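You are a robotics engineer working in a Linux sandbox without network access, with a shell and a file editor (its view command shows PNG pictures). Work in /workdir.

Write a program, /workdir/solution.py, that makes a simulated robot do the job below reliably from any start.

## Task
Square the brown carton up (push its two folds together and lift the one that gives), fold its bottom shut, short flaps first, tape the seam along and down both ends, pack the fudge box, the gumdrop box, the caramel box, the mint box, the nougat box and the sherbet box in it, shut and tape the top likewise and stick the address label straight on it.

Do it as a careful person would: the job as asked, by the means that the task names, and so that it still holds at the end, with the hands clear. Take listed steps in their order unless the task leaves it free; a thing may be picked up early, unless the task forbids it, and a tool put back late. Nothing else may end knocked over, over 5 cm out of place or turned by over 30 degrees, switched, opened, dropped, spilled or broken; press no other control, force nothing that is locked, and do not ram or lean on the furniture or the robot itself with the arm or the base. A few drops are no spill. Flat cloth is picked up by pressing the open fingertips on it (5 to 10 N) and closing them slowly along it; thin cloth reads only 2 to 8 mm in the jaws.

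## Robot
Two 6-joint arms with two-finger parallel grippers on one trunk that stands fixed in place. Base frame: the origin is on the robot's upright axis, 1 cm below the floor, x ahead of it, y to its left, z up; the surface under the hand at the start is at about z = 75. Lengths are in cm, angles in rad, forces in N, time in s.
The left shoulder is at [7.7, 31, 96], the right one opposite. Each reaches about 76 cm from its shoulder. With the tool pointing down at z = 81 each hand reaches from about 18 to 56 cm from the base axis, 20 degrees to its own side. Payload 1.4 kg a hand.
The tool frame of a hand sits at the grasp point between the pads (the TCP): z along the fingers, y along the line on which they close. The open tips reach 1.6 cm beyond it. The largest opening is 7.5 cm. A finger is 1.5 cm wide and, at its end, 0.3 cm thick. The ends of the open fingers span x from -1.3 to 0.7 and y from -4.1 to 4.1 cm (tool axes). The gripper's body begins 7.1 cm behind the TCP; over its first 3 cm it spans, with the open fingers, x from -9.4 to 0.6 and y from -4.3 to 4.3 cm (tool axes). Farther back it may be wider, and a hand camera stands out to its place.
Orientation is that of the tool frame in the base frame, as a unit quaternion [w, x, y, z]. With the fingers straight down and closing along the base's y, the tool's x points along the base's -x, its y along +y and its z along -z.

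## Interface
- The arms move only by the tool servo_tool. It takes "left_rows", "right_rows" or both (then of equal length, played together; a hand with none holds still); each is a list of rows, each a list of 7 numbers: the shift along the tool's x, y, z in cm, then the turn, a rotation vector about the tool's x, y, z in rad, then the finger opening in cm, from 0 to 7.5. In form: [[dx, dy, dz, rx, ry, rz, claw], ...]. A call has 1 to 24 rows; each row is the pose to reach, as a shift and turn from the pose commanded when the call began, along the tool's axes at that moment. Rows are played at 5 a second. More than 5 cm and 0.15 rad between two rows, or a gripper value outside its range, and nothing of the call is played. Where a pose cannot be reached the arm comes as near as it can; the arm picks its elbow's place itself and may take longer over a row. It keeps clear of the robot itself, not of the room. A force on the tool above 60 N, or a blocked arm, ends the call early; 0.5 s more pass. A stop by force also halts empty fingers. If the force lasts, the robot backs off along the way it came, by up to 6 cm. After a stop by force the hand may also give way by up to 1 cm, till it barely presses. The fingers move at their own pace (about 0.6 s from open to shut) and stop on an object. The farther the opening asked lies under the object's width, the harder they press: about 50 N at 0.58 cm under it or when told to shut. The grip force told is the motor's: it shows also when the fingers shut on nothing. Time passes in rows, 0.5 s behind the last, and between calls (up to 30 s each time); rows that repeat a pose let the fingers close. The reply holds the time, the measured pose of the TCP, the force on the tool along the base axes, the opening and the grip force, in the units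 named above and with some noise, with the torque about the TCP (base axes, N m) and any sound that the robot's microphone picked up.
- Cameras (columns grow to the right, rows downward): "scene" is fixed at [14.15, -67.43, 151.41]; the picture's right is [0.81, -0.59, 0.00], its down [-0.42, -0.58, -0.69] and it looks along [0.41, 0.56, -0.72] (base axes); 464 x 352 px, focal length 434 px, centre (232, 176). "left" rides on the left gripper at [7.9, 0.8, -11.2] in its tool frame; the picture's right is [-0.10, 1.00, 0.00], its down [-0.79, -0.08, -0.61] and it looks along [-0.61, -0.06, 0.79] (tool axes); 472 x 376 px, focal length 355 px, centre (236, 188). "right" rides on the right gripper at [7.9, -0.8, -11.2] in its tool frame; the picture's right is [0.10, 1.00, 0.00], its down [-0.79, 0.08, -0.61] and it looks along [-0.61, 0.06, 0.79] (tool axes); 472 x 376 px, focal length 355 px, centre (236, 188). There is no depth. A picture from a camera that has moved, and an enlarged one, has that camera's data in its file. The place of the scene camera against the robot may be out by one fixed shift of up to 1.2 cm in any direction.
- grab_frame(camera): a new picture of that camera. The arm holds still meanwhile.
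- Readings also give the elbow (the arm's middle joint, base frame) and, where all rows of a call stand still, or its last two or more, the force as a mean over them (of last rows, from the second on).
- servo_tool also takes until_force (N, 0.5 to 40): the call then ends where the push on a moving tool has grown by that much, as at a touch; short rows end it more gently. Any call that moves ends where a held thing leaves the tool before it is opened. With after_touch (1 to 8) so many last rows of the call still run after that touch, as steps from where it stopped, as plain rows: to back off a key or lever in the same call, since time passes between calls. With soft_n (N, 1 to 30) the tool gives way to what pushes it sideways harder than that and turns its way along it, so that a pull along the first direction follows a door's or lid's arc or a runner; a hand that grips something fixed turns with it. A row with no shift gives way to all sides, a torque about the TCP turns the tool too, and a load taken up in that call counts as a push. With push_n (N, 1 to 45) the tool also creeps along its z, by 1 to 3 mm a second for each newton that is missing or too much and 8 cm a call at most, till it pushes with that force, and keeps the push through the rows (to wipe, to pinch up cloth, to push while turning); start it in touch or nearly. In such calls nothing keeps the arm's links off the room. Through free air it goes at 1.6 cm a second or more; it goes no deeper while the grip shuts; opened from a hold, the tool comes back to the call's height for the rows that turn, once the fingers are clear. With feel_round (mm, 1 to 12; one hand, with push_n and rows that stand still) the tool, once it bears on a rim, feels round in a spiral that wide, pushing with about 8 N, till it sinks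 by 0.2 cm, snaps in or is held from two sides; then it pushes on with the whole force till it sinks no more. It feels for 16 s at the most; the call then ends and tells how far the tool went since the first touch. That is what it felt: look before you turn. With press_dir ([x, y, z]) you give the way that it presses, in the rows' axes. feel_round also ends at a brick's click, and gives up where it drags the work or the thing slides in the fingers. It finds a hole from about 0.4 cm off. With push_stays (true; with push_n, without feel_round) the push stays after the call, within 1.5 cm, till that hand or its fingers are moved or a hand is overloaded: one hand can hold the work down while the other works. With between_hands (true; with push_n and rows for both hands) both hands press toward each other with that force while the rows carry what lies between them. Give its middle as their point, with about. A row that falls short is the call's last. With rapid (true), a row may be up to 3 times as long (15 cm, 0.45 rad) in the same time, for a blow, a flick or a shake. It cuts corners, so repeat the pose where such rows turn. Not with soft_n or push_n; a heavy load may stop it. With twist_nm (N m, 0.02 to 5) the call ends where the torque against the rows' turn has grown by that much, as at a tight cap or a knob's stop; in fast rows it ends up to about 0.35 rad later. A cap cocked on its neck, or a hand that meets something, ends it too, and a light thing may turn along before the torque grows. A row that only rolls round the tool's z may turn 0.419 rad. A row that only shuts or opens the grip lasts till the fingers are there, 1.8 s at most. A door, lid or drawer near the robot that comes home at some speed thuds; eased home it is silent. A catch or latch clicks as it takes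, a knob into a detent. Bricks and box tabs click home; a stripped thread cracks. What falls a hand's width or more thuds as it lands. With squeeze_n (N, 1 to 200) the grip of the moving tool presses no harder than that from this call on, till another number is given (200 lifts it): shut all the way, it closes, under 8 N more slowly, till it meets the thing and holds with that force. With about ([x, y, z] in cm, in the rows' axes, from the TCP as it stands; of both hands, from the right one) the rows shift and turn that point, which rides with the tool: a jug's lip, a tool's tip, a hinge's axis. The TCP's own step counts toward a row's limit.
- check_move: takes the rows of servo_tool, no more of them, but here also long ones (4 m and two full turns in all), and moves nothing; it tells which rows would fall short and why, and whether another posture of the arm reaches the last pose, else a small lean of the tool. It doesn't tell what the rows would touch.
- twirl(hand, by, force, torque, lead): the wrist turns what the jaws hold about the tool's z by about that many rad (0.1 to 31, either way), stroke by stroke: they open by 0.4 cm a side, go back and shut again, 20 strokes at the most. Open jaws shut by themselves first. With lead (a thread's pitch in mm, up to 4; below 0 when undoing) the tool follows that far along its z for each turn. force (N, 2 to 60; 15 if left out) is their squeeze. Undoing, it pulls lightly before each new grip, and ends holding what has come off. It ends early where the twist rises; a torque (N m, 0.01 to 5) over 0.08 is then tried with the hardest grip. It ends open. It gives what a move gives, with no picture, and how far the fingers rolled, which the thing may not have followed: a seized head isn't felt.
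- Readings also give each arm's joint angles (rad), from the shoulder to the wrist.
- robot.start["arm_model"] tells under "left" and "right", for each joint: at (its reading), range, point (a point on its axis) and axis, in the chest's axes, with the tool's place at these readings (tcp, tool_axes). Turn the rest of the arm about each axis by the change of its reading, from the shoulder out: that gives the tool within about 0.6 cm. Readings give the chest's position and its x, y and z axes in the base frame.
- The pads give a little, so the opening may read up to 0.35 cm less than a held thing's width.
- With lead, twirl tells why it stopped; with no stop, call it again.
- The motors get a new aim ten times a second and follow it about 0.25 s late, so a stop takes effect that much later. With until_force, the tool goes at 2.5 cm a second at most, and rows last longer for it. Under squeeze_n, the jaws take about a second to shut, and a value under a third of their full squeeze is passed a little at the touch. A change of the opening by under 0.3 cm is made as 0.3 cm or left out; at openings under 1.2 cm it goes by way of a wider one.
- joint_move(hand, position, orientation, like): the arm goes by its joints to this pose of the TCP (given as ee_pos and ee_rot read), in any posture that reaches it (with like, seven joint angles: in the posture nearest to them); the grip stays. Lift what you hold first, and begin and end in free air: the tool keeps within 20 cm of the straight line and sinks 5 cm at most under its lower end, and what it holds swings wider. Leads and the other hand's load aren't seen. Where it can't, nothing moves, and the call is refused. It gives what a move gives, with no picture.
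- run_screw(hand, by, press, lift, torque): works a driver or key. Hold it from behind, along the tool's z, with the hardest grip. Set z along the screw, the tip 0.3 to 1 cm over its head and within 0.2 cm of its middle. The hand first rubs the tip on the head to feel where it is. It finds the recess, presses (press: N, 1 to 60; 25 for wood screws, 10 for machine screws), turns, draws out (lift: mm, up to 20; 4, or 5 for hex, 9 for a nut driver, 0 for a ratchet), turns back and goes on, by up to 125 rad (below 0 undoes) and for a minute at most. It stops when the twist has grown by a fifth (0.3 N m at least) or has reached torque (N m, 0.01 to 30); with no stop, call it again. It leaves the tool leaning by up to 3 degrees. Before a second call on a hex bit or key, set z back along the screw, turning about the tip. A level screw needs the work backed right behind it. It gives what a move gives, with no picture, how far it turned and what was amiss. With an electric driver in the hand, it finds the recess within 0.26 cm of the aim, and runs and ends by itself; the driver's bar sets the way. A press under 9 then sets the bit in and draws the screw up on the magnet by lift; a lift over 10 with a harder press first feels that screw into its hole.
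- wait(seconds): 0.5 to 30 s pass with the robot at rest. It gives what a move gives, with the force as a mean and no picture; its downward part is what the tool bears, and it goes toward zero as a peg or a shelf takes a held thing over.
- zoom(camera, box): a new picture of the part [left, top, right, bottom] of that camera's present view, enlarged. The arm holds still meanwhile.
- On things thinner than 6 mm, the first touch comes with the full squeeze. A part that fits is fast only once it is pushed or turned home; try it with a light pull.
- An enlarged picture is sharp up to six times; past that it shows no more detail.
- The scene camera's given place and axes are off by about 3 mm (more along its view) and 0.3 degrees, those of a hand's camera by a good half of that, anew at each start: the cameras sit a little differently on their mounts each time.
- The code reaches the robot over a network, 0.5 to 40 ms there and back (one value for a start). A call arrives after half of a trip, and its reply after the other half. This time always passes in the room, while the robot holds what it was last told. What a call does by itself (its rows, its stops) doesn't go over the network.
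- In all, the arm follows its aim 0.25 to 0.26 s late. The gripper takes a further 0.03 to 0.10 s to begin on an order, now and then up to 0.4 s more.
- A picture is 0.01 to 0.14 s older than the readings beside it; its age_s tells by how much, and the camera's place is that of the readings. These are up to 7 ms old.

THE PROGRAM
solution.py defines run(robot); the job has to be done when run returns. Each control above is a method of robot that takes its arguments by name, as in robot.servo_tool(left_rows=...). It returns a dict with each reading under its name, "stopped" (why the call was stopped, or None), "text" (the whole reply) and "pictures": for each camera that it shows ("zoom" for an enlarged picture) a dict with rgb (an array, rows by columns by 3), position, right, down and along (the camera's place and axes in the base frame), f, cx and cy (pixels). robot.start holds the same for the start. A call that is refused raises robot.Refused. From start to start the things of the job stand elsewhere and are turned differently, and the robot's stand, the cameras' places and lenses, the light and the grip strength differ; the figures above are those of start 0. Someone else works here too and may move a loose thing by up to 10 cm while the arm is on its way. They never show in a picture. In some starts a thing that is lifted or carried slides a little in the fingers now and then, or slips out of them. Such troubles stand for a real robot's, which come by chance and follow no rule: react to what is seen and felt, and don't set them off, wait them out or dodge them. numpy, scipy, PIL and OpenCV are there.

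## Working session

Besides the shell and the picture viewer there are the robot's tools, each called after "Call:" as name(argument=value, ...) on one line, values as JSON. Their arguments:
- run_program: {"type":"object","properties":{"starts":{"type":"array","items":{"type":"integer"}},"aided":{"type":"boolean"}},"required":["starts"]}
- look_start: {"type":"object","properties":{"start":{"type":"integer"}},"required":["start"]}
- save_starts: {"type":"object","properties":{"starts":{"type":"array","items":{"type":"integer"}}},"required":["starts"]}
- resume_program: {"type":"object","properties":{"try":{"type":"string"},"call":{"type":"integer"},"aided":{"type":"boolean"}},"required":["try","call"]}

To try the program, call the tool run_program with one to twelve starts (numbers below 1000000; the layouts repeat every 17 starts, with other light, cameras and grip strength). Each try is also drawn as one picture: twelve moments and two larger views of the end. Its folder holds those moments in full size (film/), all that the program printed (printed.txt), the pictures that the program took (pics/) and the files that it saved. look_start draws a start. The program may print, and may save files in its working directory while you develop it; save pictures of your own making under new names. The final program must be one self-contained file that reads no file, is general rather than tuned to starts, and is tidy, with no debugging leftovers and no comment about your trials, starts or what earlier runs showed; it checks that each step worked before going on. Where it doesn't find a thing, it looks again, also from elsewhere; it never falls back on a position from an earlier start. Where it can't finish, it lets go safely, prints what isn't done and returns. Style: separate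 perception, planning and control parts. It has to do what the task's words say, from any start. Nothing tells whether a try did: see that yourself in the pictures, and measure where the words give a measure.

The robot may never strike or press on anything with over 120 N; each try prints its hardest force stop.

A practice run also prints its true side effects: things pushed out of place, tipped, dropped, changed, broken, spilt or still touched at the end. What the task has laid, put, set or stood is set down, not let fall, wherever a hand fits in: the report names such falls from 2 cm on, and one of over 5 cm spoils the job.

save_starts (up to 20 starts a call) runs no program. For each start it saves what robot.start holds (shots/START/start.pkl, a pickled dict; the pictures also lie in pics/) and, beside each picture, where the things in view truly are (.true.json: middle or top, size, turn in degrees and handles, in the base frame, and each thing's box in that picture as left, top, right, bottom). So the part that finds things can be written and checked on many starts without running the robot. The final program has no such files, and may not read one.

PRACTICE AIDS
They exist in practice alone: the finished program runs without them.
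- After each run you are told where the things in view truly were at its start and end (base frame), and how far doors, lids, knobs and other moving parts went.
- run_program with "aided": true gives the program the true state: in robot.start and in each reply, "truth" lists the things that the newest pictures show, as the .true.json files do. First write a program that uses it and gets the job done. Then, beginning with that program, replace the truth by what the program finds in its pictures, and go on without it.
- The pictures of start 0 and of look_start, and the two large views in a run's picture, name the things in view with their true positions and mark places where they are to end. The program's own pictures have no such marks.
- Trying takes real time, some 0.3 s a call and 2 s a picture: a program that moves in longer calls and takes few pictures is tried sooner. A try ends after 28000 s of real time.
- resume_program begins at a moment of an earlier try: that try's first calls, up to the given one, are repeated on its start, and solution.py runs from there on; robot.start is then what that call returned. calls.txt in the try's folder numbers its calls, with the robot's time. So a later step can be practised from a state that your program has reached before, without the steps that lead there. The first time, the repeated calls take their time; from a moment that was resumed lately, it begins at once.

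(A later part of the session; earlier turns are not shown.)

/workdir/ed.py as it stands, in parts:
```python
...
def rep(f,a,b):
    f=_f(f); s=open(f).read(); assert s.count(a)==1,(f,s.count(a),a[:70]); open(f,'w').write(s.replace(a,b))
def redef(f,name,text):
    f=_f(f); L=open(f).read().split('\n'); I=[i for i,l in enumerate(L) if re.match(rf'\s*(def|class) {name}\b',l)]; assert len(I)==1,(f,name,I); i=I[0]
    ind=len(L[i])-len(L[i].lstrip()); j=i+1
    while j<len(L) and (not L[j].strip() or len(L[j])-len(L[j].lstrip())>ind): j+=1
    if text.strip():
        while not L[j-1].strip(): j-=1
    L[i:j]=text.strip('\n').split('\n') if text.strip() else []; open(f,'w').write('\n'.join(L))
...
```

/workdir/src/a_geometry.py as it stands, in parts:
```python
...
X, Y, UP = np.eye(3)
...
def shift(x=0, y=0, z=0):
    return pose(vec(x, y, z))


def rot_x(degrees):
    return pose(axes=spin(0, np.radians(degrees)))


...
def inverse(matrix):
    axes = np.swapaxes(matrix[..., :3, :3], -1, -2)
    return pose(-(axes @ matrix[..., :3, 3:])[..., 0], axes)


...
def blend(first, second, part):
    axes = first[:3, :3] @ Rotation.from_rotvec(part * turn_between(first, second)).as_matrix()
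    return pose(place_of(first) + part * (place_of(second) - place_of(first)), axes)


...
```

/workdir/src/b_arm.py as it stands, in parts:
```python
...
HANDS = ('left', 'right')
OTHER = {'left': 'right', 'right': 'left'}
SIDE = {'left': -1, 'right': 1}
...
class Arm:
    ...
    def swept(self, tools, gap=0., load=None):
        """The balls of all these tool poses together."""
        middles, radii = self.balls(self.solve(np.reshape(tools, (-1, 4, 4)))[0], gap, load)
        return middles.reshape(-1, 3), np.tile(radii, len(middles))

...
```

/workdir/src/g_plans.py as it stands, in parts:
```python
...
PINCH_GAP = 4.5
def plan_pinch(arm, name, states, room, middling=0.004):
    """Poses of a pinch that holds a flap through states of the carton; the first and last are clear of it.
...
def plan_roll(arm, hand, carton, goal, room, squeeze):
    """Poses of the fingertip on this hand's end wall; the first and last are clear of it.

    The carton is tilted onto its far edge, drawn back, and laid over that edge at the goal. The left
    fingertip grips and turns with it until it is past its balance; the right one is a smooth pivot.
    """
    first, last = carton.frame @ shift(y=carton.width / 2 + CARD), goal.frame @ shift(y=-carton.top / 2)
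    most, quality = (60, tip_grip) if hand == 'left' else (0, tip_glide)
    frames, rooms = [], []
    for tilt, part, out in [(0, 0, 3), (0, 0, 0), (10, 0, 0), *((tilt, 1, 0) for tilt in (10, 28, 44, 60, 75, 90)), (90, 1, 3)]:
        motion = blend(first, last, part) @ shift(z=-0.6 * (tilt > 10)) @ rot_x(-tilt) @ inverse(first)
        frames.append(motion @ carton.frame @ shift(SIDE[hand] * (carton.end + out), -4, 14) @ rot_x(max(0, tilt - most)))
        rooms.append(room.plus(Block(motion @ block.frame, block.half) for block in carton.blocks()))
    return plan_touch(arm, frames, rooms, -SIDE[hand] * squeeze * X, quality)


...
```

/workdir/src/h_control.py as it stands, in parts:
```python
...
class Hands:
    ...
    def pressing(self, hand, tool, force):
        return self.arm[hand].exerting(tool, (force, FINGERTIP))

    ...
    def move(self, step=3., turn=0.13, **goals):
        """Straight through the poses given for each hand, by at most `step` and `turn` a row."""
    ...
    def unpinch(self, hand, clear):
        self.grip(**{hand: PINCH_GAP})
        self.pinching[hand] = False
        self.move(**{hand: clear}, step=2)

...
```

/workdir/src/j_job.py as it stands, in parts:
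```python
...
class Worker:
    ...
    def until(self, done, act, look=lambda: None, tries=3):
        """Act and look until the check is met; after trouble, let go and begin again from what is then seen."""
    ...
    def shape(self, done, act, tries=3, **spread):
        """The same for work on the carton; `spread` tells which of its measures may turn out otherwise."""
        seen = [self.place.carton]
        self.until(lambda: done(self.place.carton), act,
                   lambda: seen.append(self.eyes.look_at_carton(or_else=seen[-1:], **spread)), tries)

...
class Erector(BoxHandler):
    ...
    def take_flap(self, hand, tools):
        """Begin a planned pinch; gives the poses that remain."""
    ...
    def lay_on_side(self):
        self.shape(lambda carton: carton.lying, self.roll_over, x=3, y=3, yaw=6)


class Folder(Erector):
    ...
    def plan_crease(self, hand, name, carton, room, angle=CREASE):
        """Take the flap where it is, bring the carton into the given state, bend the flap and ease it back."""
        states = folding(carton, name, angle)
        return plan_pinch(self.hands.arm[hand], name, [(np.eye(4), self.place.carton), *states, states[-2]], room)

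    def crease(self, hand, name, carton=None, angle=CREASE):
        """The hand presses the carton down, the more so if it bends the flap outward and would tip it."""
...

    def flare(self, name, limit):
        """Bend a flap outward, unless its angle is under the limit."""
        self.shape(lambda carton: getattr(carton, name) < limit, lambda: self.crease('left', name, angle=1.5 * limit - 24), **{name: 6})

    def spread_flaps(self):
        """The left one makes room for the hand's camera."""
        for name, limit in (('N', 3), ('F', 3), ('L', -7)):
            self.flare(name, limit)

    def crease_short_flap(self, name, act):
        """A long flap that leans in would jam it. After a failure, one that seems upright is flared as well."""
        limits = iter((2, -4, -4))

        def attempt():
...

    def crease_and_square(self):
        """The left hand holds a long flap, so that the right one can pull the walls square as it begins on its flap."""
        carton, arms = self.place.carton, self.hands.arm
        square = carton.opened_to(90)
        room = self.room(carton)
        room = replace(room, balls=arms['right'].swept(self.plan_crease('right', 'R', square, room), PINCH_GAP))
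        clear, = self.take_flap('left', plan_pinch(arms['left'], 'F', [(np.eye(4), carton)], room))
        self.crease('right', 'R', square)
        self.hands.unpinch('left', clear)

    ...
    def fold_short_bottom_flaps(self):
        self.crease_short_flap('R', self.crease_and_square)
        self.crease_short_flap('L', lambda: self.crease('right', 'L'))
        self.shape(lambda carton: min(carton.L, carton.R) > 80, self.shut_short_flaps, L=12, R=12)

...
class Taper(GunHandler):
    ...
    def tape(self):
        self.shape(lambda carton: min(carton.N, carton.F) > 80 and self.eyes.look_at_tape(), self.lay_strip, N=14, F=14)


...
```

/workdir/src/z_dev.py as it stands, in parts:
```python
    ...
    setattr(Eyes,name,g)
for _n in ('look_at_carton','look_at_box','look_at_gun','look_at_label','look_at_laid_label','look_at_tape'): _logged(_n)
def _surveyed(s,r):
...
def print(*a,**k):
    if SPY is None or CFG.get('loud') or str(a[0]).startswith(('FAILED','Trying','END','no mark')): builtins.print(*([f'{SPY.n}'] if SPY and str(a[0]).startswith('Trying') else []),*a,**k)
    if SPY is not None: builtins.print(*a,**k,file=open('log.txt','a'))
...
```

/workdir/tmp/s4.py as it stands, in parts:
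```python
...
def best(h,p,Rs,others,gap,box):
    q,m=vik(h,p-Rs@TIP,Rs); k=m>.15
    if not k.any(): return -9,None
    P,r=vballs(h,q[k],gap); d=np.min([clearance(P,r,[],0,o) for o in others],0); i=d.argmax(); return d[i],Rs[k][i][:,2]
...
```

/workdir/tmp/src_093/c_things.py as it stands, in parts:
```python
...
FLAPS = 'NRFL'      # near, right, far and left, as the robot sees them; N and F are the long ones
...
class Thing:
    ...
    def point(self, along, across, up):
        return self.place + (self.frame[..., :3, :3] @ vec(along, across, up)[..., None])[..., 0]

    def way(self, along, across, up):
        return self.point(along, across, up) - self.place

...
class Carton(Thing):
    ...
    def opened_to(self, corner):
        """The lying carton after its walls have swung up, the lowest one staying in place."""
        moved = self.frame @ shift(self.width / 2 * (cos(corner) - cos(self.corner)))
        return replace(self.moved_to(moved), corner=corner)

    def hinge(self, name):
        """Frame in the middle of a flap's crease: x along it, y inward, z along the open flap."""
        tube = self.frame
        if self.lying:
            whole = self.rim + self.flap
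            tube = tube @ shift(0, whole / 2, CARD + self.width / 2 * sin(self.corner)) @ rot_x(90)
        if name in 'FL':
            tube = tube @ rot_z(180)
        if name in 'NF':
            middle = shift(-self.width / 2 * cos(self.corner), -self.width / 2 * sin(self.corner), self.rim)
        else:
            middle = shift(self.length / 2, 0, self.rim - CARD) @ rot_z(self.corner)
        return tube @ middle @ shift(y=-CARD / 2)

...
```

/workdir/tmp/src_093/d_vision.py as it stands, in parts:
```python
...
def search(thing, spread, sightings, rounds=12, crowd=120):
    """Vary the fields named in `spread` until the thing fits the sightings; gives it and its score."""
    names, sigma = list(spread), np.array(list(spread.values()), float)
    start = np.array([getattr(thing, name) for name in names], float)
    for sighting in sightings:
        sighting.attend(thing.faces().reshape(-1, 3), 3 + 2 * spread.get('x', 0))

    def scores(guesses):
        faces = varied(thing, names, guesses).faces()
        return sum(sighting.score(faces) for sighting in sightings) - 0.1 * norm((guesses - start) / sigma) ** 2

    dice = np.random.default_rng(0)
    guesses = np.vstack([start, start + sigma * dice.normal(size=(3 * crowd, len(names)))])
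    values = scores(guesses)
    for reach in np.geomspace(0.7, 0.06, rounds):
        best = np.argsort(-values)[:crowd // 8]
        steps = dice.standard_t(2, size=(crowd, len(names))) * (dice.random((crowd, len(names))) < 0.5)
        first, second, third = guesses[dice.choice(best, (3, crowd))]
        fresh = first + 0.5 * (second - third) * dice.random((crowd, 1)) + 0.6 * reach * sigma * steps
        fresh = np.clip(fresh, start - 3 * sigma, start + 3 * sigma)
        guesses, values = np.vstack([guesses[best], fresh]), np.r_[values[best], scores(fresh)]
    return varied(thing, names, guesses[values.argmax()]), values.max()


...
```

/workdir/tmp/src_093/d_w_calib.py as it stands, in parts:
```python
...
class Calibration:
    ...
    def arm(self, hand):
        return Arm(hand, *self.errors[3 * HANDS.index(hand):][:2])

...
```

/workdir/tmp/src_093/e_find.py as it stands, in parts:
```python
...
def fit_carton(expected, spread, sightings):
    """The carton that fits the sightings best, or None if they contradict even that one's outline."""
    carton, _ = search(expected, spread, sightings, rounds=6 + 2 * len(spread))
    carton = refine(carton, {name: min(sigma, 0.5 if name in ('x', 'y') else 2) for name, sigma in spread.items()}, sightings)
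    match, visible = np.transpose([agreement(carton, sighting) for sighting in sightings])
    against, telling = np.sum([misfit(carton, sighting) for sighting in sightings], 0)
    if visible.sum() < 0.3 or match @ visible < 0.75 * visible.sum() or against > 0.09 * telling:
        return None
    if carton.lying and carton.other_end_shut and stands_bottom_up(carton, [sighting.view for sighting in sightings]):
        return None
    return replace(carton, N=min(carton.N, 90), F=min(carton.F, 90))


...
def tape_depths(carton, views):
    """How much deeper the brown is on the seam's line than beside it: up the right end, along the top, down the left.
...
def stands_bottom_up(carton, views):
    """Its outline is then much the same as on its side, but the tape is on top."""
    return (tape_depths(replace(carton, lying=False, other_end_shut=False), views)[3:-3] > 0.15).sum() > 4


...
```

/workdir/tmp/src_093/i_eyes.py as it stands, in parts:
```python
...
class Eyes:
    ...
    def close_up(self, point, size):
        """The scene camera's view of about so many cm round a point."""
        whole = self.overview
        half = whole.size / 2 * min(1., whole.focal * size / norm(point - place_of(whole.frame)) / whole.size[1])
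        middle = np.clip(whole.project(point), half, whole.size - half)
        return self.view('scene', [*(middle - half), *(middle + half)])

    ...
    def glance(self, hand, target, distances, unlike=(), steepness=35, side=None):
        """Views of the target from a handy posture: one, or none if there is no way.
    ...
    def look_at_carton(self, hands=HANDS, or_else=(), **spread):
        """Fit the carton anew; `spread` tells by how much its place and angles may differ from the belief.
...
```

```bash
cd /workdir && cp -r src tmp/src_095 && cat > tmp/e1.py <<'EOF'
from ed import *
# 1. anchored flare
redef('j_', 'crease_and_square', '''
    def crease_held(self, hand, name, held, carton, angle=CREASE, press=0):
        """The same while the other hand holds another flap, so that the carton can neither slide nor tip."""
        hands, other, room = self.hands, OTHER[hand], self.room(self.place.carton)
        room = replace(room, balls=hands.arm[hand].swept(self.plan_crease(hand, name, carton, room, angle), PINCH_GAP))
        tools = plan_pinch(hands.arm[other], held, [(np.eye(4), self.place.carton)], room)
        self.take_flap(other, tools)
        hands.move(**{other: hands.pressing(other, tools[1], -press * UP)}, step=1)
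        self.crease(hand, name, carton, angle)
        hands.move(**{other: tools[1]}, step=1)
        hands.unpinch(other, tools[2])
''')
redef('j_', 'flare', '''
    def flare(self, name, limit):
        """Bend a flap outward, unless its angle is under the limit."""
        angle = 1.5 * limit - 24

        def attempt():
            if self.place.carton.other_end_shut:
                self.crease_held('left', name, 'R', self.place.carton, angle, 7)
            else:
                self.crease('left', name, angle=angle)

        self.shape(lambda carton: getattr(carton, name) < limit, attempt, **{name: 6})
''')
rep('j_', '''        self.crease_short_flap('R', self.crease_and_square)
''', '''        """While the left hand holds a long flap, the right one pulls the walls square as it begins on its own."""
        self.crease_short_flap('R', lambda: self.crease_held('right', 'R', 'F', self.place.carton.opened_to(90)))
''')
# 2. roll
rep('g_', '''    for tilt, part, out in [(0, 0, 3), (0, 0, 0), (10, 0, 0), *((tilt, 1, 0) for tilt in (10, 28, 44, 60, 75, 90)), (90, 1, 3)]:
        motion = blend(first, last, part) @ shift(z=-0.6 * (tilt > 10)) @ rot_x(-tilt) @ inverse(first)
''', '''    for tilt, part, out in [(0, 0, 3), (0, 0, 0.6), (10, 0, 0.6), *((tilt, 1, 0.6) for tilt in (10, 28, 44, 60, 75, 90)), (90, 1, 3)]:
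        lift = np.interp(tilt, (10, 28, 60, 90), (0, 1, 1, -0.6))
        motion = blend(first, last, part) @ shift(z=lift) @ rot_x(-tilt) @ inverse(first)
''')
# 3a
rep('d_v', '''    for reach in np.geomspace(0.7, 0.06, rounds):
''', '''    for reach, axis in zip(np.geomspace(0.7, 0.06, rounds), itertools.cycle(np.eye(len(names), dtype=bool))):
''')
rep('d_v', '''        fresh = np.clip(fresh, start - 3 * sigma, start + 3 * sigma)
''', '''        sweep = np.where(axis, np.linspace(start - 3 * sigma, start + 3 * sigma, 17), guesses[best[0]])
        fresh = np.vstack([np.clip(fresh, start - 3 * sigma, start + 3 * sigma), sweep])
''')
# 3b
rep('e_', '''    if carton.lying and carton.other_end_shut and stands_bottom_up(carton, [sighting.view for sighting in sightings]):
        return None
''', '')
rep('c_', '''    def hinge(self, name):''', '''    def rolled(self):
        """The carton with a taped bottom: on its side if it stood bottom up, and the other way round."""
        return replace(self, lying=not self.lying, other_end_shut=not self.lying, **dict.fromkeys(FLAPS, 90. * self.lying))

    def hinge(self, name):''')
redef('i_', 'look_at_tape', '''
    def look_at_rolled_carton(self, standing):
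        """Its outline is much the same on its side as bottom up, so the tape has to tell which it is."""
        carton = self.look_at_carton(or_else=[standing], x=3, y=3, yaw=6)
        top = carton.point(0, 0, standing.top)
        views = [*(view for hand in HANDS for view in self.glance(hand, top, (25, 45))), self.close_up(top, 36)]
        if carton.lying == stands_bottom_up(carton, views):
            self.place.carton = carton.rolled()
            self.look_at_carton()

    def look_at_tape(self):
        """Whether tape shows wherever the seam's line can be seen. As glare can hide it, a gap is looked at from more sides."""
        carton = self.place.carton
        views = [self.close_up(carton.point(0, 0, carton.top - 3), 36)]
        for rise in (0.7, 1.2, 0.5):
            for hand in HANDS:
                end = SIDE[hand]
                views += self.glance(hand, carton.point(8 * end, 0, carton.top), (25, 42), views[1:], 15, carton.way(end, 0, rise))
            depths = tape_depths(carton, views)
            print('   tape', np.round(depths * 100))
            if not (depths < 0.08).any():
                return True
        return False
''')
rep('e_', '''    """Its outline is then much the same as on its side, but the tape is on top."""
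''', '''    """Whether the tape is on top."""
''')
rep('j_', '''        self.shape(lambda carton: carton.lying, self.roll_over, x=3, y=3, yaw=6)
''', '''        standing = self.place.carton
        self.until(lambda: self.place.carton.lying, self.roll_over, lambda: self.eyes.look_at_rolled_carton(standing))
''')
rep('j_', '''> 80 and self.eyes.look_at_tape(), self.lay_strip, N=14, F=14)
''', '''> 70 and self.eyes.look_at_tape(), self.lay_strip, N=14, F=14)
        self.place.carton = replace(self.place.carton, N=90, F=90)
''')
EOF
export PYTHONPATH=$PYTHONPATH:. OMP_NUM_THREADS=1 OPENBLAS_NUM_THREADS=1; python tmp/e1.py && ./build && grep -n "crease_and_square\|stands_bottom_up" -r src tmp/*.py dry.py | head; cat src/z_dev.py | sed -n 1,165p
```

```text
src/e_find.py:210:def stands_bottom_up(carton, views):
src/i_eyes.py:205:        if carton.lying == stands_bottom_up(carton, views):
tmp/e1.py:3:redef('j_', 'crease_and_square', '''
tmp/e1.py:28:rep('j_', '''        self.crease_short_flap('R', self.crease_and_square)
tmp/e1.py:48:rep('e_', '''    if carton.lying and carton.other_end_shut and stands_bottom_up(carton, [sighting.view for sighting in sightings]):
tmp/e1.py:62:        if carton.lying == stands_bottom_up(carton, views):
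tmp/e3.py:59:rep('j_',"""        self.shape(lambda carton: carton.R > self.CREASED, self.crease_and_square, corner=4, R=15)
tmp/e3.py:61:""","""        self.crease_short_flap('R', self.crease_and_square)
# ---- development harness (not in the final build) ----
import pickle, time, traceback
np.set_printoptions(precision=2, suppress=True, linewidth=160)
class Spy:
    def __init__(s, robot):
        s.r=robot; s.start=robot.start; s.Refused=robot.Refused; s.n=0; s.truth={}; s.fresh={}; s.log=[]; s.take(robot.start); s.said=set(); s.pics=0
    def take(s, r):
        s.last=r
        if 'truth' in r: s.fresh.update({t['name']:t for t in r['truth']}); s.truth.update(s.fresh)
    def __getattr__(s, name):
        def f(**k):
            s.n+=1; r=getattr(s.r,name)(**k)
            if name in('servo_tool','wait') and 'travel' not in [f.name for f in traceback.extract_stack()]: s.fresh={}
            s.take(r)
            if name in('grab_frame','zoom'): s.pics+=1
            for l in r['text'].split('\n'):
                if not l.startswith(('left_','right_','clock','chest','left joints allow','right joints allow')) and 'times; it has' not in l and 'stops so far' not in l and l.strip() and l!='taken' and 'rip' not in l.split(): print(f'   [{s.n}]',l[:140])
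            return r
        return f
import json, os, sys
CFG=json.load(open('/workdir/dev.json'))
WALLS={'front':(0,8.65),'back':(0,-8.65),'left':(-12.2,0),'right':(12.2,0)}
def true_carton(F):
    """middle, yaw, tilt, angles from the true state"""
    g=lambda n:F.get('brown carton '+n); A={n.split()[2][0]+n.split()[3][0]:t['now'] for n,t in F.items() if 'now' in t and n.startswith('brown')}
    th=A.get('rw',A.get('lw',180-A.get('bw',np.nan))); A['rw']=th; th=90 if np.isnan(th) else th; P,Q=[],[]
    for w,(x,y) in WALLS.items():
        c=np.array([x-y*cos(th),y*sin(th),0]); t=F.get('brown carton') if w=='front' else g(w+' wall'); d=np.array([np.sign(y),0,0]) if y else np.sign(x)*np.array([cos(th),-sin(th),0])
        if t: P.append(c); Q.append(t['centre'])
        for e,s in (('bottom',-1),('top',1)):
            t=g(f'{w} {e} flap')
            if t: p=c+[0,0,s*(4.7 if x else 5.07)]; P+=[p,p+8*s*d]; Q+=[t['pivot'],np.array(t['pivot'])+8*np.array(t['axis'])]
    if len(P)<3: return None
    P,Q=np.array(P,float),np.array(Q,float); R=Rotation.align_vectors(Q-Q.mean(0),P-P.mean(0))[0].as_matrix()
    true_carton.R=R
    return Q.mean(0)-R@P.mean(0),wrap(bearing(R[:,0])+90,180)-90,np.degrees(np.arccos(min(1,abs(R[2,2])))),A
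def tc(tag=''):
    t=true_carton(SPY.fresh)
    if t is None: return tag+' (no truth)'
    m,yaw,tilt,A=t; m=apply(JOB.dev['G'],m); end='t' if JOB.place.carton.other_end_shut else 'b'
    return f"{tag} T({m[0]:.1f},{m[1]:.1f},{yaw+bearing(JOB.dev['G'][:3,0]):.0f}) t{tilt:.0f} c{A.get('rw',A.get('lw',0)):.0f} "+' '.join(f'{k}{v:.0f}' for k,v in sorted(A.items()) if k[1]!='w' and abs(v)>1.5 and (k[1]==end or abs(v-90)>4))
def dbg(tag='',size=50,at=None):
    v=JOB.eyes.close_up(JOB.place.carton.point(0,0,12) if at is None else at,size); cv2.imwrite(f'dbg{SPY.n:04d}.png',np.clip(np.exp(v.level)-4,0,255).astype(np.uint8)[...,::-1] if 'zoom' not in SPY.last['pictures'] else SPY.last['pictures']['zoom']['rgb'][...,::-1])
    if tag!='': print('  ',SPY.n,tc(str(tag)))
def lag(tag='',hs=HANDS):
    h=JOB.hands; R=JOB.place.carton.frame[:3,:3]; F=lambda v,n=1:' '.join(f'{x:.{n}f}' for x in v)
    print('  ',SPY.n,tag,*[f"| {k[0]} tip {F(apply(inverse(JOB.place.carton.frame),h.fingertip(k)))} lag {F((apply(h.order[k],FINGERTIP)-apply(h.read_pose(k),FINGERTIP))@R)} F {F(np.array(h.reading[k+'_contact_force'])@R,0)} g{h.opening(k):.1f}" for k in hs])
def _wrap(cls,name,after):
    f=getattr(cls,name)
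    def g(s,*a,**k):
        r=f(s,*a,**k); after(s,r,*a); return r
    setattr(cls,name,g)
def _seen(s,c,*a):
    if CFG.get('v',1) and 'G' in JOB.dev: print(f"  {SPY.n} see({c.x:.1f},{c.y:.1f},{c.yaw:.0f}) c{c.corner:.0f} "+' '.join(f'{n}{getattr(c,n):.0f}' for n in FLAPS if abs(getattr(c,n))>1.5),tc('|'))
_wrap(Eyes,'look_at_carton',_seen)
SHOTS=[]
_wrap(Eyes,'shoot',lambda s,r,*a:SHOTS.append(r))
def _logged(name):
    f=getattr(Eyes,name)
    def g(s,*a,**k):
        import copy
        del SHOTS[:]; before=copy.deepcopy(s.place); r=None
        try: r=f(s,*a,**k); return r
        finally:
            if SPY: save(f'look{SPY.n:04d}.pkl',dict(name=name,before=before,a=a,k=k,shots=SHOTS,r=r,truth=SPY.fresh,cal=s.calibration,G=JOB.dev.get('G')))
    setattr(Eyes,name,g)
for _n in ('look_at_carton','look_at_box','look_at_gun','look_at_label','look_at_laid_label','look_at_tape'): _logged(_n)
def _surveyed(s,r):
    t=SPY.truth.get('brown carton'); c=s.place.carton; JOB.dev['gun0']=SPY.truth.get('red tape gun')
    if t: m=apply(pose(t['centre'])@rot_z(t['yaw']),[8.5,0,0]); m[2]=t['foot_top_z'][0]; JOB.dev['G']=c.frame@inverse(pose(m)@rot_z(t['yaw']))
_wrap(Eyes,'survey',_surveyed)
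class _P(pickle.Pickler):
    def persistent_id(s,o):
        if isinstance(o,Spy): return 'SPY'
        if isinstance(o,type) and globals().get(o.__name__) is o: return o.__name__
class _U(pickle.Unpickler):
    def persistent_load(s,p): return globals()[p]
def save(name,o): _P(open(name,'wb')).dump(o)
def restore(name): return _U(open(name,'rb')).load()
SPY=None
import builtins
def print(*a,**k):
    if SPY is None or CFG.get('loud') or str(a[0]).startswith(('FAILED','Trying','END','no mark')): builtins.print(*([f'{SPY.n}'] if SPY and str(a[0]).startswith('Trying') else []),*a,**k)
    if SPY is not None: builtins.print(*a,**k,file=open('log.txt','a'))
def summary():
    T=SPY.truth; J=JOB; dbg('',40); t=true_carton(SPY.fresh) or true_carton(T); l=T['address label']; g=T.get('red tape gun'); g0=J.dev.get('gun0')
    print('END',tc(),'label',np.round(apply(inverse(pose(t[0])@rot_z(t[1])),l['centre']),1),'%.1f'%wrap(l['yaw']+90-t[1],180),l['foot_top_z'],'gun',g0 and (np.subtract(g['centre'],g0['centre']).round(1),g['yaw']-g0['yaw']))
def gun_in_hand(tag):
    J=JOB; h=J.hands; dbg('',50,h.tool('right')[:3,3]-8*UP); t=SPY.fresh.get('red tape gun')
    if t and 'handles' in t:
        F=inverse(h.tool('right')@inverse(J.grasp))@J.dev['G']; print('  ',SPY.n,tag,'gun centre',(apply(F,t['centre'])-[15.35,1.69,0]).round(1),'handle',apply(F,t['handles'][0]).round(1),'roller',J.roller().round(1),tc())
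def _around(cls,name,before=None,after=None):
    f=getattr(cls,name)
    def g(s,*a,**k):
        on=SPY is not None and 'G' in JOB.dev
        if on and before: before(s,*a)
        r=f(s,*a,**k)
        if on and after: after(s,r,*a)
        return r
    setattr(cls,name,g)
_around(Taper,'tape_first_half',lambda s:gun_in_hand('start'),lambda s,r:gun_in_hand('half'))
_around(Taper,'tape_second_half',None,lambda s,r:gun_in_hand('end'))
_around(Taper,'roll',None,lambda s,r,*st:print('     ',SPY.n,np.round(st[-1],1),s.roller().round(1)))
_mv=Hands.move
def _move(s,*a,**k):
    who=sys._getframe(1); tag=f'{who.f_code.co_name}:{who.f_lineno-who.f_code.co_firstlineno}'
    if SPY is not None and who.f_code.co_name in CFG.get('split',[]):
        hs=[h for h in HANDS if h in k]
        for i in range(len(np.reshape(k[hs[0]],(-1,4,4)))):
            _mv(s,*a,**{**k,**{h:np.reshape(k[h],(-1,4,4))[i] for h in hs}}); lag(f'. {tag}/{i}',hs); dbg('   =')
            with contextlib.suppress(Exception): print('        ',tips())
        return
    try: return _mv(s,*a,**k)
    finally:
        if SPY is not None and 'G' in JOB.dev and who.f_code.co_name!='roll':
            lag('. '+tag,[h for h in HANDS if h in k or s.busy(h)])
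            if {f.name for f in traceback.extract_stack()}&set(CFG.get('trace',[])): dbg('   =')
Hands.move=_move
PLAYS=[]
def _travelled(s,r,h,*a):
    if s.load[h] is None: PLAYS.append((h,s.ordered_joints(h),s.ideal[h].solve(s.sent[h])[0],s.joints(h))); save('plays.pkl',PLAYS)
_around(Hands,'travel',None,_travelled)
_around(Hands,'grip',None,lambda s,r,*a:a and print('  ',SPY.n,'gripped',[(s.opening(h),s.reading[h+'_finger_force']) for h in HANDS]))
_around(Hands,'aim_anew',lambda s,h,o:print('  ',SPY.n,'sync',h,place_of(s.order[h]-s.read_pose(h)).round(1)))
def _lab(s,l,*a):
    t=SPY.fresh.get('address label'); print('  ',SPY.n,'label (%.1f,%.1f,%.1f) b%.0f'%(l.x,l.y,l.yaw,l.bent),t and (apply(JOB.dev['G'],t['centre']).round(1),t['yaw']+90,t['foot_top_z']))
_around(Eyes,'look_at_laid_label',None,_lab); _around(Eyes,'look_at_label',None,_lab)
def _box(s,b,n):
    t=SPY.fresh.get(n+' box'); print('  ',SPY.n,n,'(%.1f,%.1f,%.0f)'%(b.x,b.y,b.yaw),b.size.round(1),t and ((place_of(b.middle)-apply(JOB.dev['G'],t['centre'])).round(1),round(wrap(b.yaw-t['yaw']-90,180)),t['size']))
_around(Eyes,'look_at_box',None,_box)
def _packed(s,r,n):
    c=true_carton(SPY.fresh)
    if c: print('  ',SPY.n,'in:',*[f"{k[0]}{np.round(apply(inverse(pose(c[0])@rot_z(c[1])),t['centre']),1)}{wrap(t['yaw']+90-c[1],180):.0f}/{t['tilt']}" for k in BOXES for t in [SPY.fresh.get(k+' box')] if t and k not in s.place.boxes])
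_around(Packer,'pack',None,_packed)
def run(robot):
    global SPY,JOB
    SPY=Spy(robot); first=0; key=lambda r:[r['clock'],r['left_ee_pos'],r['right_ee_pos']]
    if robot.start['clock']>0:
        import glob
        for f in sorted(glob.glob('/workdir/runs/*/mark*.json'))[::-1]:
            k=json.load(open(f))
            if abs(k[0]-robot.start['clock'])<4 and np.allclose(k[1:],key(robot.start)[1:],atol=.5): break
        else: print('no mark',key(robot.start)); return
        JOB,first,SPY.n,T=restore(f[:-4]+'pkl'); SPY.truth={**T,**SPY.truth}; N=Job(SPY)
        JOB.hands.__dict__.setdefault('sent',dict(JOB.hands.order))
        for a,b in ((JOB,N),(JOB.hands,N.hands),(JOB.eyes,N.eyes),(JOB.place,N.place)): a.__dict__.update({**b.__dict__,**a.__dict__})
    else: JOB=Job(SPY); JOB.dev={}
    for i,(what,step) in enumerate(JOB.steps()):
        if i<first: continue
        t0=time.process_time()
        try: step()
        except Exception as e:
            print('FAILED',what,SPY.n,repr(e),' < '.join(f'{f.name}:{f.lineno}' for f in traceback.extract_tb(e.__traceback__)[::-1][:5])); save('fail.pkl',JOB)
            if 'G' in JOB.dev: dbg('end')
            return
        print(f'#{i} {what[:14]} @{SPY.n} {time.process_time()-t0:.0f}s'); save(f'mark{i}.pkl',(JOB,i+1,SPY.n,SPY.truth)); json.dump(key(JOB.hands.reading),open(f'mark{i}.json','w'))
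        if i>=CFG.get('until',99): return
    if 'G' in JOB.dev: summary()


def tips():
    t=true_carton(SPY.fresh); h=JOB.hands
    return ' '.join(str(np.round(h.fingertip(k)[2]-JOB.place.table,1)) for k in HANDS)+' z%.1f'%(apply(JOB.dev['G'],t[0])[2]-JOB.place.table)+' inK '+' '.join(str(np.round(true_carton.R.T@(apply(inverse(JOB.dev['G']),h.fingertip(k))-t[0]),1)) for k in HANDS)
```

```bash
cd /workdir && export PYTHONPATH=$PYTHONPATH:. OMP_NUM_THREADS=1 OPENBLAS_NUM_THREADS=1; echo '{"until":10}' > dev.json; for s in 6 7 8 15 13; do (ls runs/094_start$s/mark9.pkl && timeout 100 python dryr.py runs/094_start$s/mark9.pkl 2>&1 | head -4 | cut -c1-200); done; cat dryr.py | head -30; grep -n "^#" runs/094_start6/log.txt runs/094_start7/log.txt runs/094_start15/log.txt runs/094_start8/log.txt| grep "#9\|#7"
```

```text
runs/094_start6/mark9.pkl
spread the top flaps 0s | pack the fudge box 0s | pack the gumdrop box 0s | pack the caramel box 0s | pack the mint box 0s | pack the nougat box 0s | pack the sherbet box 0s | fold the short top flaps
runs/094_start7/mark9.pkl
spread the top flaps 0s | pack the fudge box 0s | pack the gumdrop box 0s | pack the caramel box 0s | pack the mint box 0s | pack the nougat box 0s | pack the sherbet box 0s | fold the short top flaps
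runs/094_start8/mark9.pkl
spread the top flaps 0s | pack the fudge box 0s | pack the gumdrop box 0s | pack the caramel box 0s | pack the mint box 0s | pack the nougat box 0s | pack the sherbet box 0s | fold the short top flaps
runs/094_start15/mark9.pkl
Traceback (most recent call last):
  File "/workdir/dryr.py", line 9, in <module>
    t0=time.time(); step(); print(what,f'{time.time()-t0:.0f}s',*OUT,end=' | '); del OUT[:]
                    ~~~~^^
runs/094_start13/mark9.pkl
spread the top flaps 0s | pack the fudge box 0s | pack the gumdrop box 0s | pack the caramel box 0s | pack the mint box 0s | pack the nougat box 0s | pack the sherbet box 0s | fold the short top flaps
"""dryr.py markfile: kinematic run of the present build from a saved mark"""
import sys; A=sys.argv[1:]; sys.argv=sys.argv[:1]
from dry import *
for x in open('tmp/extras').read().split(): exec(compile(open(x).read(),x,'exec'),S.__dict__)
J,first=restore(A[0])[:2]; S.JOB=J; R=Fake(13); J.hands.robot=R; N=Job(R)
for a,b in ((J,N),(J.hands,N.hands),(J.eyes,N.eyes),(J.place,N.place)): a.__dict__.update({**b.__dict__,**a.__dict__})
R.jump(J.hands); S.print=print if len(A)>1 else S.print
for what,step in J.steps()[first:]:
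    t0=time.time(); step(); print(what,f'{time.time()-t0:.0f}s',*OUT,end=' | '); del OUT[:]
runs/094_start6/log.txt:294:#7 tape the botto @651 13s
runs/094_start6/log.txt:315:#9 stand it on it @697 1s
runs/094_start7/log.txt:236:#7 tape the botto @547 3s
runs/094_start7/log.txt:257:#9 stand it on it @593 1s
runs/094_start15/log.txt:167:#7 tape the botto @435 6s
runs/094_start15/log.txt:179:#9 stand it on it @465 1s
runs/094_start8/log.txt:253:#7 tape the botto @588 6s
runs/094_start8/log.txt:274:#9 stand it on it @635 1s
```

```bash
cd /workdir && for s in 0 1 14; do echo == $s; sed -n '/^#1 /,$p' runs/094_start$s/log.txt | grep -v "lower:\|let_go\|draw_back\|sync" | grep -v "take_box:\|move_box:\|gripped" | cut -c1-170 | head -60; done
```

```text
== 0
#1 lay the tape g @81 2s
   86 fudge (38.9,13.5,87) [7.9 5.1 3.4] (array([ 0.3, -0.1, -0. ]), 0, [5.3, 8.1, 3.4])
   110 mint (53.3,20.6,-48) [7.1 4.6 2.2] (array([ 0.3, -0. ,  0. ]), 0, [4.6, 7.1, 2.2])
   131 caramel (68.2,16.3,16) [7.7 5.1 3.3] (array([ 0.4, -0.2,  0.1]), 1, [5.1, 7.6, 3.2])
   153 nougat (74.5,-2.7,-74) [8.1 4.5 2.9] (array([ 0.5, -0.2,  0. ]), -2, [4.5, 8.1, 2.8])
   161 . nudge_box:8 | r tip -23.4 25.2 5.6 lag 0.1 -0.0 0.2 F -3 5 -3 g0.0
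   169 nougat (74.7,3.9,-94) [8.  4.5 2.8] (array([ 0.2, -0.1,  0. ]), -1, [4.5, 8.1, 2.8])
   175 . nudge_box:8 | r tip -27.7 25.1 5.4 lag 0.1 -0.0 0.3 F -3 4 -3 g0.0
   183 nougat (75.3,7.7,-97) [8.  4.4 2.8] (array([ 0.5, -0.4, -0. ]), 0, [4.5, 8.1, 2.8])
   191 . nudge_box:8 | l tip -33.9 25.0 5.5 lag -0.1 0.1 0.2 F 1 4 -2 g0.0
   199 nougat (78.7,12.9,-111) [8.2 4.6 2.9] (array([ 0.5, -0.5,  0. ]), -1, [4.5, 8.1, 2.8])
   204 nougat (79.0,13.3,-110) [8.  4.5 2.8] (array([ 0.8, -0. ,  0. ]), 0, [4.5, 8.1, 2.8])
   208 . nudge_box:8 | l tip -35.6 27.3 5.4 lag -0.1 0.2 0.3 F -0 1 -1 g0.0
   216 nougat (80.2,15.7,-105) [8.  4.5 2.8] (array([ 0.5, -0.4,  0. ]), 3, [4.5, 8.1, 2.8])
   220 . nudge_box:8 | l tip -37.9 28.5 5.5 lag -0.1 0.1 0.2 F 0 5 -2 g0.0
   228 nougat (82.2,18.4,-115) [8.2 4.6 2.9] (array([ 0.9, -0.4,  0. ]), 2, [4.5, 8.1, 2.8])
Trying again: there is no way to get at the nougat box
   240 nougat (82.3,18.5,-117) [8.1 4.5 2.8] (array([ 1. , -0.3,  0. ]), 0, [4.5, 8.1, 2.8])
Trying again: there is no way to get at the nougat box
   252 nougat (82.1,18.5,-111) [8.3 4.6 2.9] (array([ 0.8, -0.3,  0.1]), 6, [4.5, 8.1, 2.8])
Trying again: there is no way to get at the nougat box
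   264 nougat (82.2,18.8,-114) [8.1 4.5 2.8] (array([ 0.9, -0. ,  0. ]), 3, [4.5, 8.1, 2.8])
Trying again: there is no way to get at the nougat box
FAILED make room for the carton 271 NoWay('there is no way to get at the nougat box') fetch_box:2274 < <lambda>:2294 < until:2132 < until:2139 < gather_boxes:2294
   272 end T(46.1,-21.3,-97) t89 c2 
== 1
#1 lay the tape g @82 3s
   87 mint (40.5,20.1,5) [7.1 4.6 2.2] (array([ 0.1,  0.2, -0.1]), 0, [4.7, 7.3, 2.3])
   [97] heard: crack
   110 caramel (54.0,21.3,108) [7.6 5.  3.3] (array([ 0.1,  0.2, -0.1]), -1, [5.2, 7.8, 3.3])
   129 nougat (66.0,-2.0,-99) [8.2 4.6 2.9] (array([ 0.2, -0. , -0.1]), 0, [4.6, 8.3, 2.9])
   [141] stopped in row 5 (right hand): the held thing left the tool; the commanded pose is now the measured one
Trying again: a move was cut short (stopped in row 5 (right hand): the held thing left the tool; the commanded pose is now the measured one)
   155 nougat (65.8,-1.8,-104) [8.  4.4 2.8] (array([ 0.2,  0.3, -0.1]), 0, [4.6, 8.3, 2.9])
   163 . nudge_box:8 | l tip -15.4 19.1 5.2 lag 0.1 0.2 0.5 F -0 -2 -1 g0.0
   169 nougat (65.1,-4.3,-103) [8.1 4.5 2.8] (array([-0. , -0. , -0.1]), 1, [4.6, 8.3, 2.9])
   [181] stopped in row 4 (right hand): the held thing left the tool; the commanded pose is now the measured one
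Trying again: a move was cut short (stopped in row 4 (right hand): the held thing left the tool; the commanded pose is now the measured one)
   195 nougat (65.1,-4.8,-109) [7.9 4.4 2.8] (array([-0.1, -0.2, -0.1]), 2, [4.6, 8.3, 2.9])
   [206] stopped in row 5 (right hand): the held thing left the tool; the commanded pose is now the measured one
Trying again: a move was cut short (stopped in row 5 (right hand): the held thing left the tool; the commanded pose is now the measured one)
   220 nougat (64.8,-5.4,-107) [7.9 4.4 2.8] (array([-0. , -0.2, -0.1]), 1, [4.6, 8.3, 2.9])
   227 . nudge_box:8 | l tip -10.7 22.9 5.7 lag -0.1 -0.2 0.0 F 2 4 -2 g0.0
   233 nougat (70.0,-8.7,-139) [8.1 4.5 2.8] (array([ 0.1, -0.1, -0.1]), -1, [4.6, 8.3, 2.9])
   [245] stopped in row 5 (right hand): the held thing left the tool; the commanded pose is now the measured one
Trying again: a move was cut short (stopped in row 5 (right hand): the held thing left the tool; the commanded pose is now the measured one)
   257 nougat (69.8,-8.6,-137) [8.3 4.6 2.9] (array([ 0.4,  0.4, -0. ]), 3, [4.6, 8.3, 2.9])
   262 . nudge_box:8 | r tip -3.6 19.7 5.7 lag 0.0 -0.0 0.1 F -2 2 -1 g0.0
   268 nougat (68.9,-5.3,-163) [8.2 4.6 2.9] (array([ 0.1,  0.5, -0.1]), 1, [4.6, 8.3, 2.9])
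   [278] heard: crack
   [278] stopped in row 5 (right hand): the held thing left the tool; the commanded pose is now the measured one
Trying again: a move was cut short (stopped in row 5 (right hand): the held thing left the tool; the commanded pose is now the measured one)
   290 nougat (68.9,-5.2,-165) [8.  4.4 2.8] (array([ 0.6,  0.6, -0.1]), -1, [4.6, 8.3, 2.9])
   295 . nudge_box:8 | r tip -12.3 21.0 5.5 lag -0.1 -0.0 0.2 F -0 1 -2 g0.0
   299 end T(46.2,-12.3,-94) t89 c2 
== 14
#1 lay the tape g @83 2s
   88 mint (40.0,25.9,-4) [6.5 4.2 2. ] (array([-0.1,  0.1, -0.1]), 0, [4.2, 6.6, 2.1])
   111 nougat (68.7,15.4,-93) [7.4 4.1 2.6] (array([ 0. ,  0.2, -0.1]), 0, [4.1, 7.5, 2.6])
   116 . nudge_box:8 | l tip -22.2 23.8 5.4 lag -0.1 0.0 0.1 F 2 4 -2 g0.0
   124 nougat (73.7,17.0,-54) [7.4 4.1 2.6] (array([-0. ,  0.4, -0.1]), 1, [4.1, 7.5, 2.6])
   147 sherbet (73.0,2.6,-84) [6.8 4.5 2.8] (array([ 0.1,  0.1, -0.1]), 0, [4.5, 6.8, 2.8])
   155 . nudge_box:8 | r tip -14.5 23.7 5.5 lag 0.0 -0.0 0.2 F -2 6 -2 g0.0
   164 sherbet (74.0,8.7,-104) [6.9 4.6 2.9] (array([-0.1,  0.1, -0.1]), -1, [4.5, 6.8, 2.8])
   171 . nudge_box:8 | l tip -18.0 24.7 5.1 lag -0.0 0.2 0.6 F 1 2 -2 g0.0
   179 sherbet (75.8,13.3,-108) [6.8 4.5 2.8] (array([ 0.1,  0.4, -0.1]), 0, [4.5, 6.8, 2.8])
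   183 . nudge_box:8 | l tip -23.3 27.1 5.7 lag -0.0 0.0 0.1 F 1 4 -3 g0.0
   191 sherbet (76.0,8.9,-92) [6.8 4.5 2.8] (array([ 0. ,  0.3, -0.1]), 0, [4.5, 6.8, 2.8])
   195 . nudge_box:8 | l tip -20.7 27.3 5.7 lag 0.0 -0.0 -0.0 F 1 3 -2 g0.0
   203 sherbet (76.1,17.1,-91) [6.9 4.5 2.8] (array([-0. ,  0.1, -0.1]), -1, [4.5, 6.8, 2.8])
   207 . nudge_box:8 | l tip -28.7 27.6 5.7 lag -0.2 0.0 0.0 F 1 2 -2 g0.0
   215 sherbet (78.8,22.7,-119) [6.8 4.5 2.8] (array([-0.1,  0.3, -0.1]), -2, [4.5, 6.8, 2.8])
   220 sherbet (78.7,22.6,-117) [7.  4.6 2.9] (array([-0.2,  0.2, -0.1]), 0, [4.5, 6.8, 2.8])
   224 . nudge_box:8 | l tip -30.3 29.4 5.7 lag -0.1 0.0 0.1 F 1 2 -2 g0.0
   232 sherbet (74.4,15.7,-119) [6.8 4.5 2.8] (array([ 0. ,  0.3, -0.1]), -1, [4.5, 6.8, 2.8])
   236 . nudge_box:8 | l tip -23.6 24.6 5.5 lag -0.0 0.0 0.2 F -0 -1 -1 g0.0
   244 sherbet (72.7,9.2,-86) [6.8 4.5 2.8] (array([-0. ,  0.1, -0.1]), -1, [4.5, 6.8, 2.8])
   248 . nudge_box:8 | l tip -21.0 23.6 5.3 lag -0.1 0.1 0.4 F -1 -1 -2 g0.0
   256 sherbet (75.2,15.3,-112) [6.8 4.5 2.8] (array([-0.1,  0.3, -0.1]), -1, [4.5, 6.8, 2.8])
   261 sherbet (75.2,15.2,-111) [6.8 4.5 2.8] (array([-0. ,  0.3, -0.1]), 0, [4.5, 6.8, 2.8])
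   265 . nudge_box:8 | l tip -23.0 25.7 5.5 lag 0.1 0.1 0.2 F 1 3 -2 g0.0
   273 sherbet (75.2,8.6,-85) [6.9 4.6 2.9] (array([-0.2,  0.1, -0.1]), -1, [4.5, 6.8, 2.8])
FAILED make room for the carton 273 Trouble('it did not work in several tries') until:2139 < gather_boxes:2294 < run:3072
   274 end T(49.6,-10.9,-86) t90 c2 
```

```bash
cd /workdir && export PYTHONPATH=$PYTHONPATH:. OMP_NUM_THREADS=1 OPENBLAS_NUM_THREADS=1; timeout 100 python dryr.py runs/094_start15/mark9.pkl 2>&1 | tail -12 | cut -c1-200; ./show Thing Box distance_to best_of rate_paths ATTITUDES plan_hold; cat tmp/t2.py; sed -n 150,200p src/i_eyes.py
```

```text
    act()
    ~~~^^
  File "/workdir/src/j_job.py", line 524, in attempt
    self.crease_held('left', name, 'R', self.place.carton, angle, 7)
    ~~~~~~~~~~~~~~~~^^^^^^^^^^^^^^^^^^^^^^^^^^^^^^^^^^^^^^^^^^^^^^^^
  File "/workdir/src/j_job.py", line 551, in crease_held
    tools = plan_pinch(hands.arm[other], held, [(np.eye(4), self.place.carton)], room)
  File "/workdir/src/g_plans.py", line 178, in plan_pinch
    best = best_of(comfort - middling * np.abs(along) - 0.001 * np.abs(slant) + 0.06 * depth, 'pinch the flap')
  File "/workdir/src/f_planning.py", line 56, in best_of
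    raise NoWay(f'there is no way to {what}')
S.NoWay: there is no way to pinch the flap
# c_things.py
class Thing:
    """Something on the table. While it is being looked for, its fields may be arrays of guesses."""
    x: float
    y: float
    table: float
    yaw: float
    scale: float = 1.

    frame = property(lambda self: shift(self.x, self.y, self.table) @ rot_z(self.yaw))
    place = property(lambda self: vec(self.x, self.y, self.table))

    def point(self, along, across, up):
        return self.place + (self.frame[..., :3, :3] @ vec(along, across, up)[..., None])[..., 0]

    def way(self, along, across, up):
        return self.point(along, across, up) - self.place

    def moved_to(self, frame):
        return replace(self, x=frame[0, 3], y=frame[1, 3], yaw=bearing(frame[:3, 0]))

    def is_near(self, other, distance, angle):
        return norm(self.place - other.place) < distance and abs(self.yaw - other.yaw) < angle

    def patch(self, along, across, step=3.):
        """Points just over the table that cover a rectangle, given by its limits in this thing's frame."""
        spans = [np.linspace(*limits, int(np.ptp(limits) / step) + 2) for limits in (along, across)]
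        return apply(self.frame, vec(*grid(*spans), 1.5))
# c_things.py
class Box(Thing):
    """A box of sweets, with x along its longer side on the table."""
    shape: tuple = (7.5, 5., 3.)

    size = property(lambda self: np.multiply.outer(self.scale, self.shape))
    middle = property(lambda self: self.frame @ shift(z=self.size[..., 2] / 2))

    def blocks(self):
        return [Block(self.middle, self.size / 2)]

    def faces(self):
        return self.blocks()[0].faces()
# c_things.py
def distance_to(things, points):
    return np.min([np.full(points.shape[:-1], 99.)]
                  + [block.distance(points) for thing in things for block in thing.blocks()], 0)
# f_planning.py
def best_of(comfort, what):
    if not np.isfinite(comfort).any():
        raise NoWay(f'there is no way to {what}')
    return int(np.argmax(comfort))
# f_planning.py
def rate_paths(arm, paths, rooms, gap, touching=2, load=None):
    """Comfort of each path of tool poses: its joint margin, or less where it passes close to a thing.

    `rooms` is one room, or one for each pose. The last `touching` balls of the fingers may touch.
    """
    joints, margins = arm.solve(paths)
    comfort = np.minimum(margins.min(-1), 0.35)
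    comfort[np.abs(np.diff(joints, axis=-2, prepend=joints[:, :1])).max((-1, -2)) > 2] = -1
    for index in range(paths.shape[1]):
        room = rooms[index] if isinstance(rooms, list) else rooms
        alive = comfort > 0
        if not alive.any():
            break
        clearances = room.clearances(*arm.balls(joints[alive, index], gap, load))[:, :-touching or None]
        comfort[alive] = np.minimum(comfort[alive], 0.15 + 0.2 * clearances.min(-1))
    return np.where(comfort > 0, comfort, -np.inf)
# f_planning.py
def plan_hold(arm, point, room, force, height, least=0.):
    """The pose in which a shut fingertip presses down on the point, after it has come down from the height."""
    return plan_touch(arm, [pose(point), pose(point + height * UP)], room, -force * UP, least=least)[0]
from dry import *
_mb=BoxHandler.move_box; _nb=BoxHandler.nudge_box; _pn=S.plan_nudge
def mb(s,n,h,*a):
    b=s.place.boxes[n]; c=rate_picks(s.hands.arm[h],b,s.room_round(b),False)[1].max(initial=-9); _mb(s,n,h,*a); OUT.append(f'{n[0]}{h[0]}'+('' if s.place.carton.lying else '*')+(f' {f(b)} {c:.2f}' if c<.1 or h=='right' else f'{len(OUT)}'))
def pn(a,b,p):
    r=_pn(a,b,p); OUT.append(f'NUDGE {r[0][0]} {f(b)}>{f(r[1])}'); return r
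BoxHandler.move_box=mb; S.plan_nudge=pn
_st=Job.steps; Job.steps=lambda s:_st(s)[:int(os.environ.get('N',17))]
if __name__=='__main__':
    for o in Pool(2).imap(one,[int(a) for a in sys.argv[1:]] or range(17)): print(o,flush=True)
                    return carton
        raise Trouble('the carton is not as it should be')

    def look_for(self, thing, find, hands, height):
        """Find a thing again from two sides, and farther afield if it is not where it was."""
        middle, views = thing.faces().reshape(-1, 3).mean(0), []
        for reach, distances in ((4, (18, 30)), (13, (28, 45)), (26, (38, 58))):
            for hand in hands:
                views += self.glance(hand, middle, np.add(distances, height), views, steepness=30)
            found = find(reach, [view.beside(self.place.carton) for view in views + [self.close_up(middle, 20 + height + 2 * reach)]])
            if found:
                return found
        raise Trouble(f'the {type(thing).__name__.lower()} is not to be seen')

    def look_at_box(self, name):
        place, box = self.place, self.place.boxes[name]
        place.boxes[name] = self.look_for(box, lambda reach, views: find_box(name, box, reach, views, place.things(box)),
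                                          HANDS if box.y < 5 else ('left', 'left'), 0)
        return place.boxes[name]

    def check_boxes(self):
        """Look over the boxes on the table, and find again those that do not show where they were."""
        boxes = self.place.boxes
        middle = np.mean([box.place for box in boxes.values()], 0)
        views = self.glance('left', middle, (38, 55), steepness=55) + [self.close_up(middle, 55)]
        for name, box in list(boxes.items()):
            seen = [agreement(box, Sighting(view, like_box(view, name, box.place))) for view in views]
            matches = [match for match, visible in seen if visible > 0.5]
            if matches and max(matches) < 0.6:
                self.look_at_box(name)

    def look_at_gun(self):
        gun = self.place.gun
        self.place.gun = self.look_for(gun, lambda reach, views: find_gun(gun, reach, views), ('right', 'right'), 10)
        return self.place.gun

    def look_at_label(self):
        label = self.place.label
        self.place.label = self.look_for(label, lambda reach, views: find_label(label, reach, views), ('right', 'right'), 5)
        return self.place.label

    def look_at_laid_label(self, expected):
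        middle, views = place_of(expected.face), [self.view('right')] if self.hands.pinching['right'] else []
        for _ in range(2):
            views += self.glance('left', middle, (19, 34), views, steepness=25)
            label = find_laid_label(expected, views + [self.close_up(middle, 26)])
            if label:
                return label
        raise Trouble('the label is not on the carton')

    def look_at_rolled_carton(self, standing):
```

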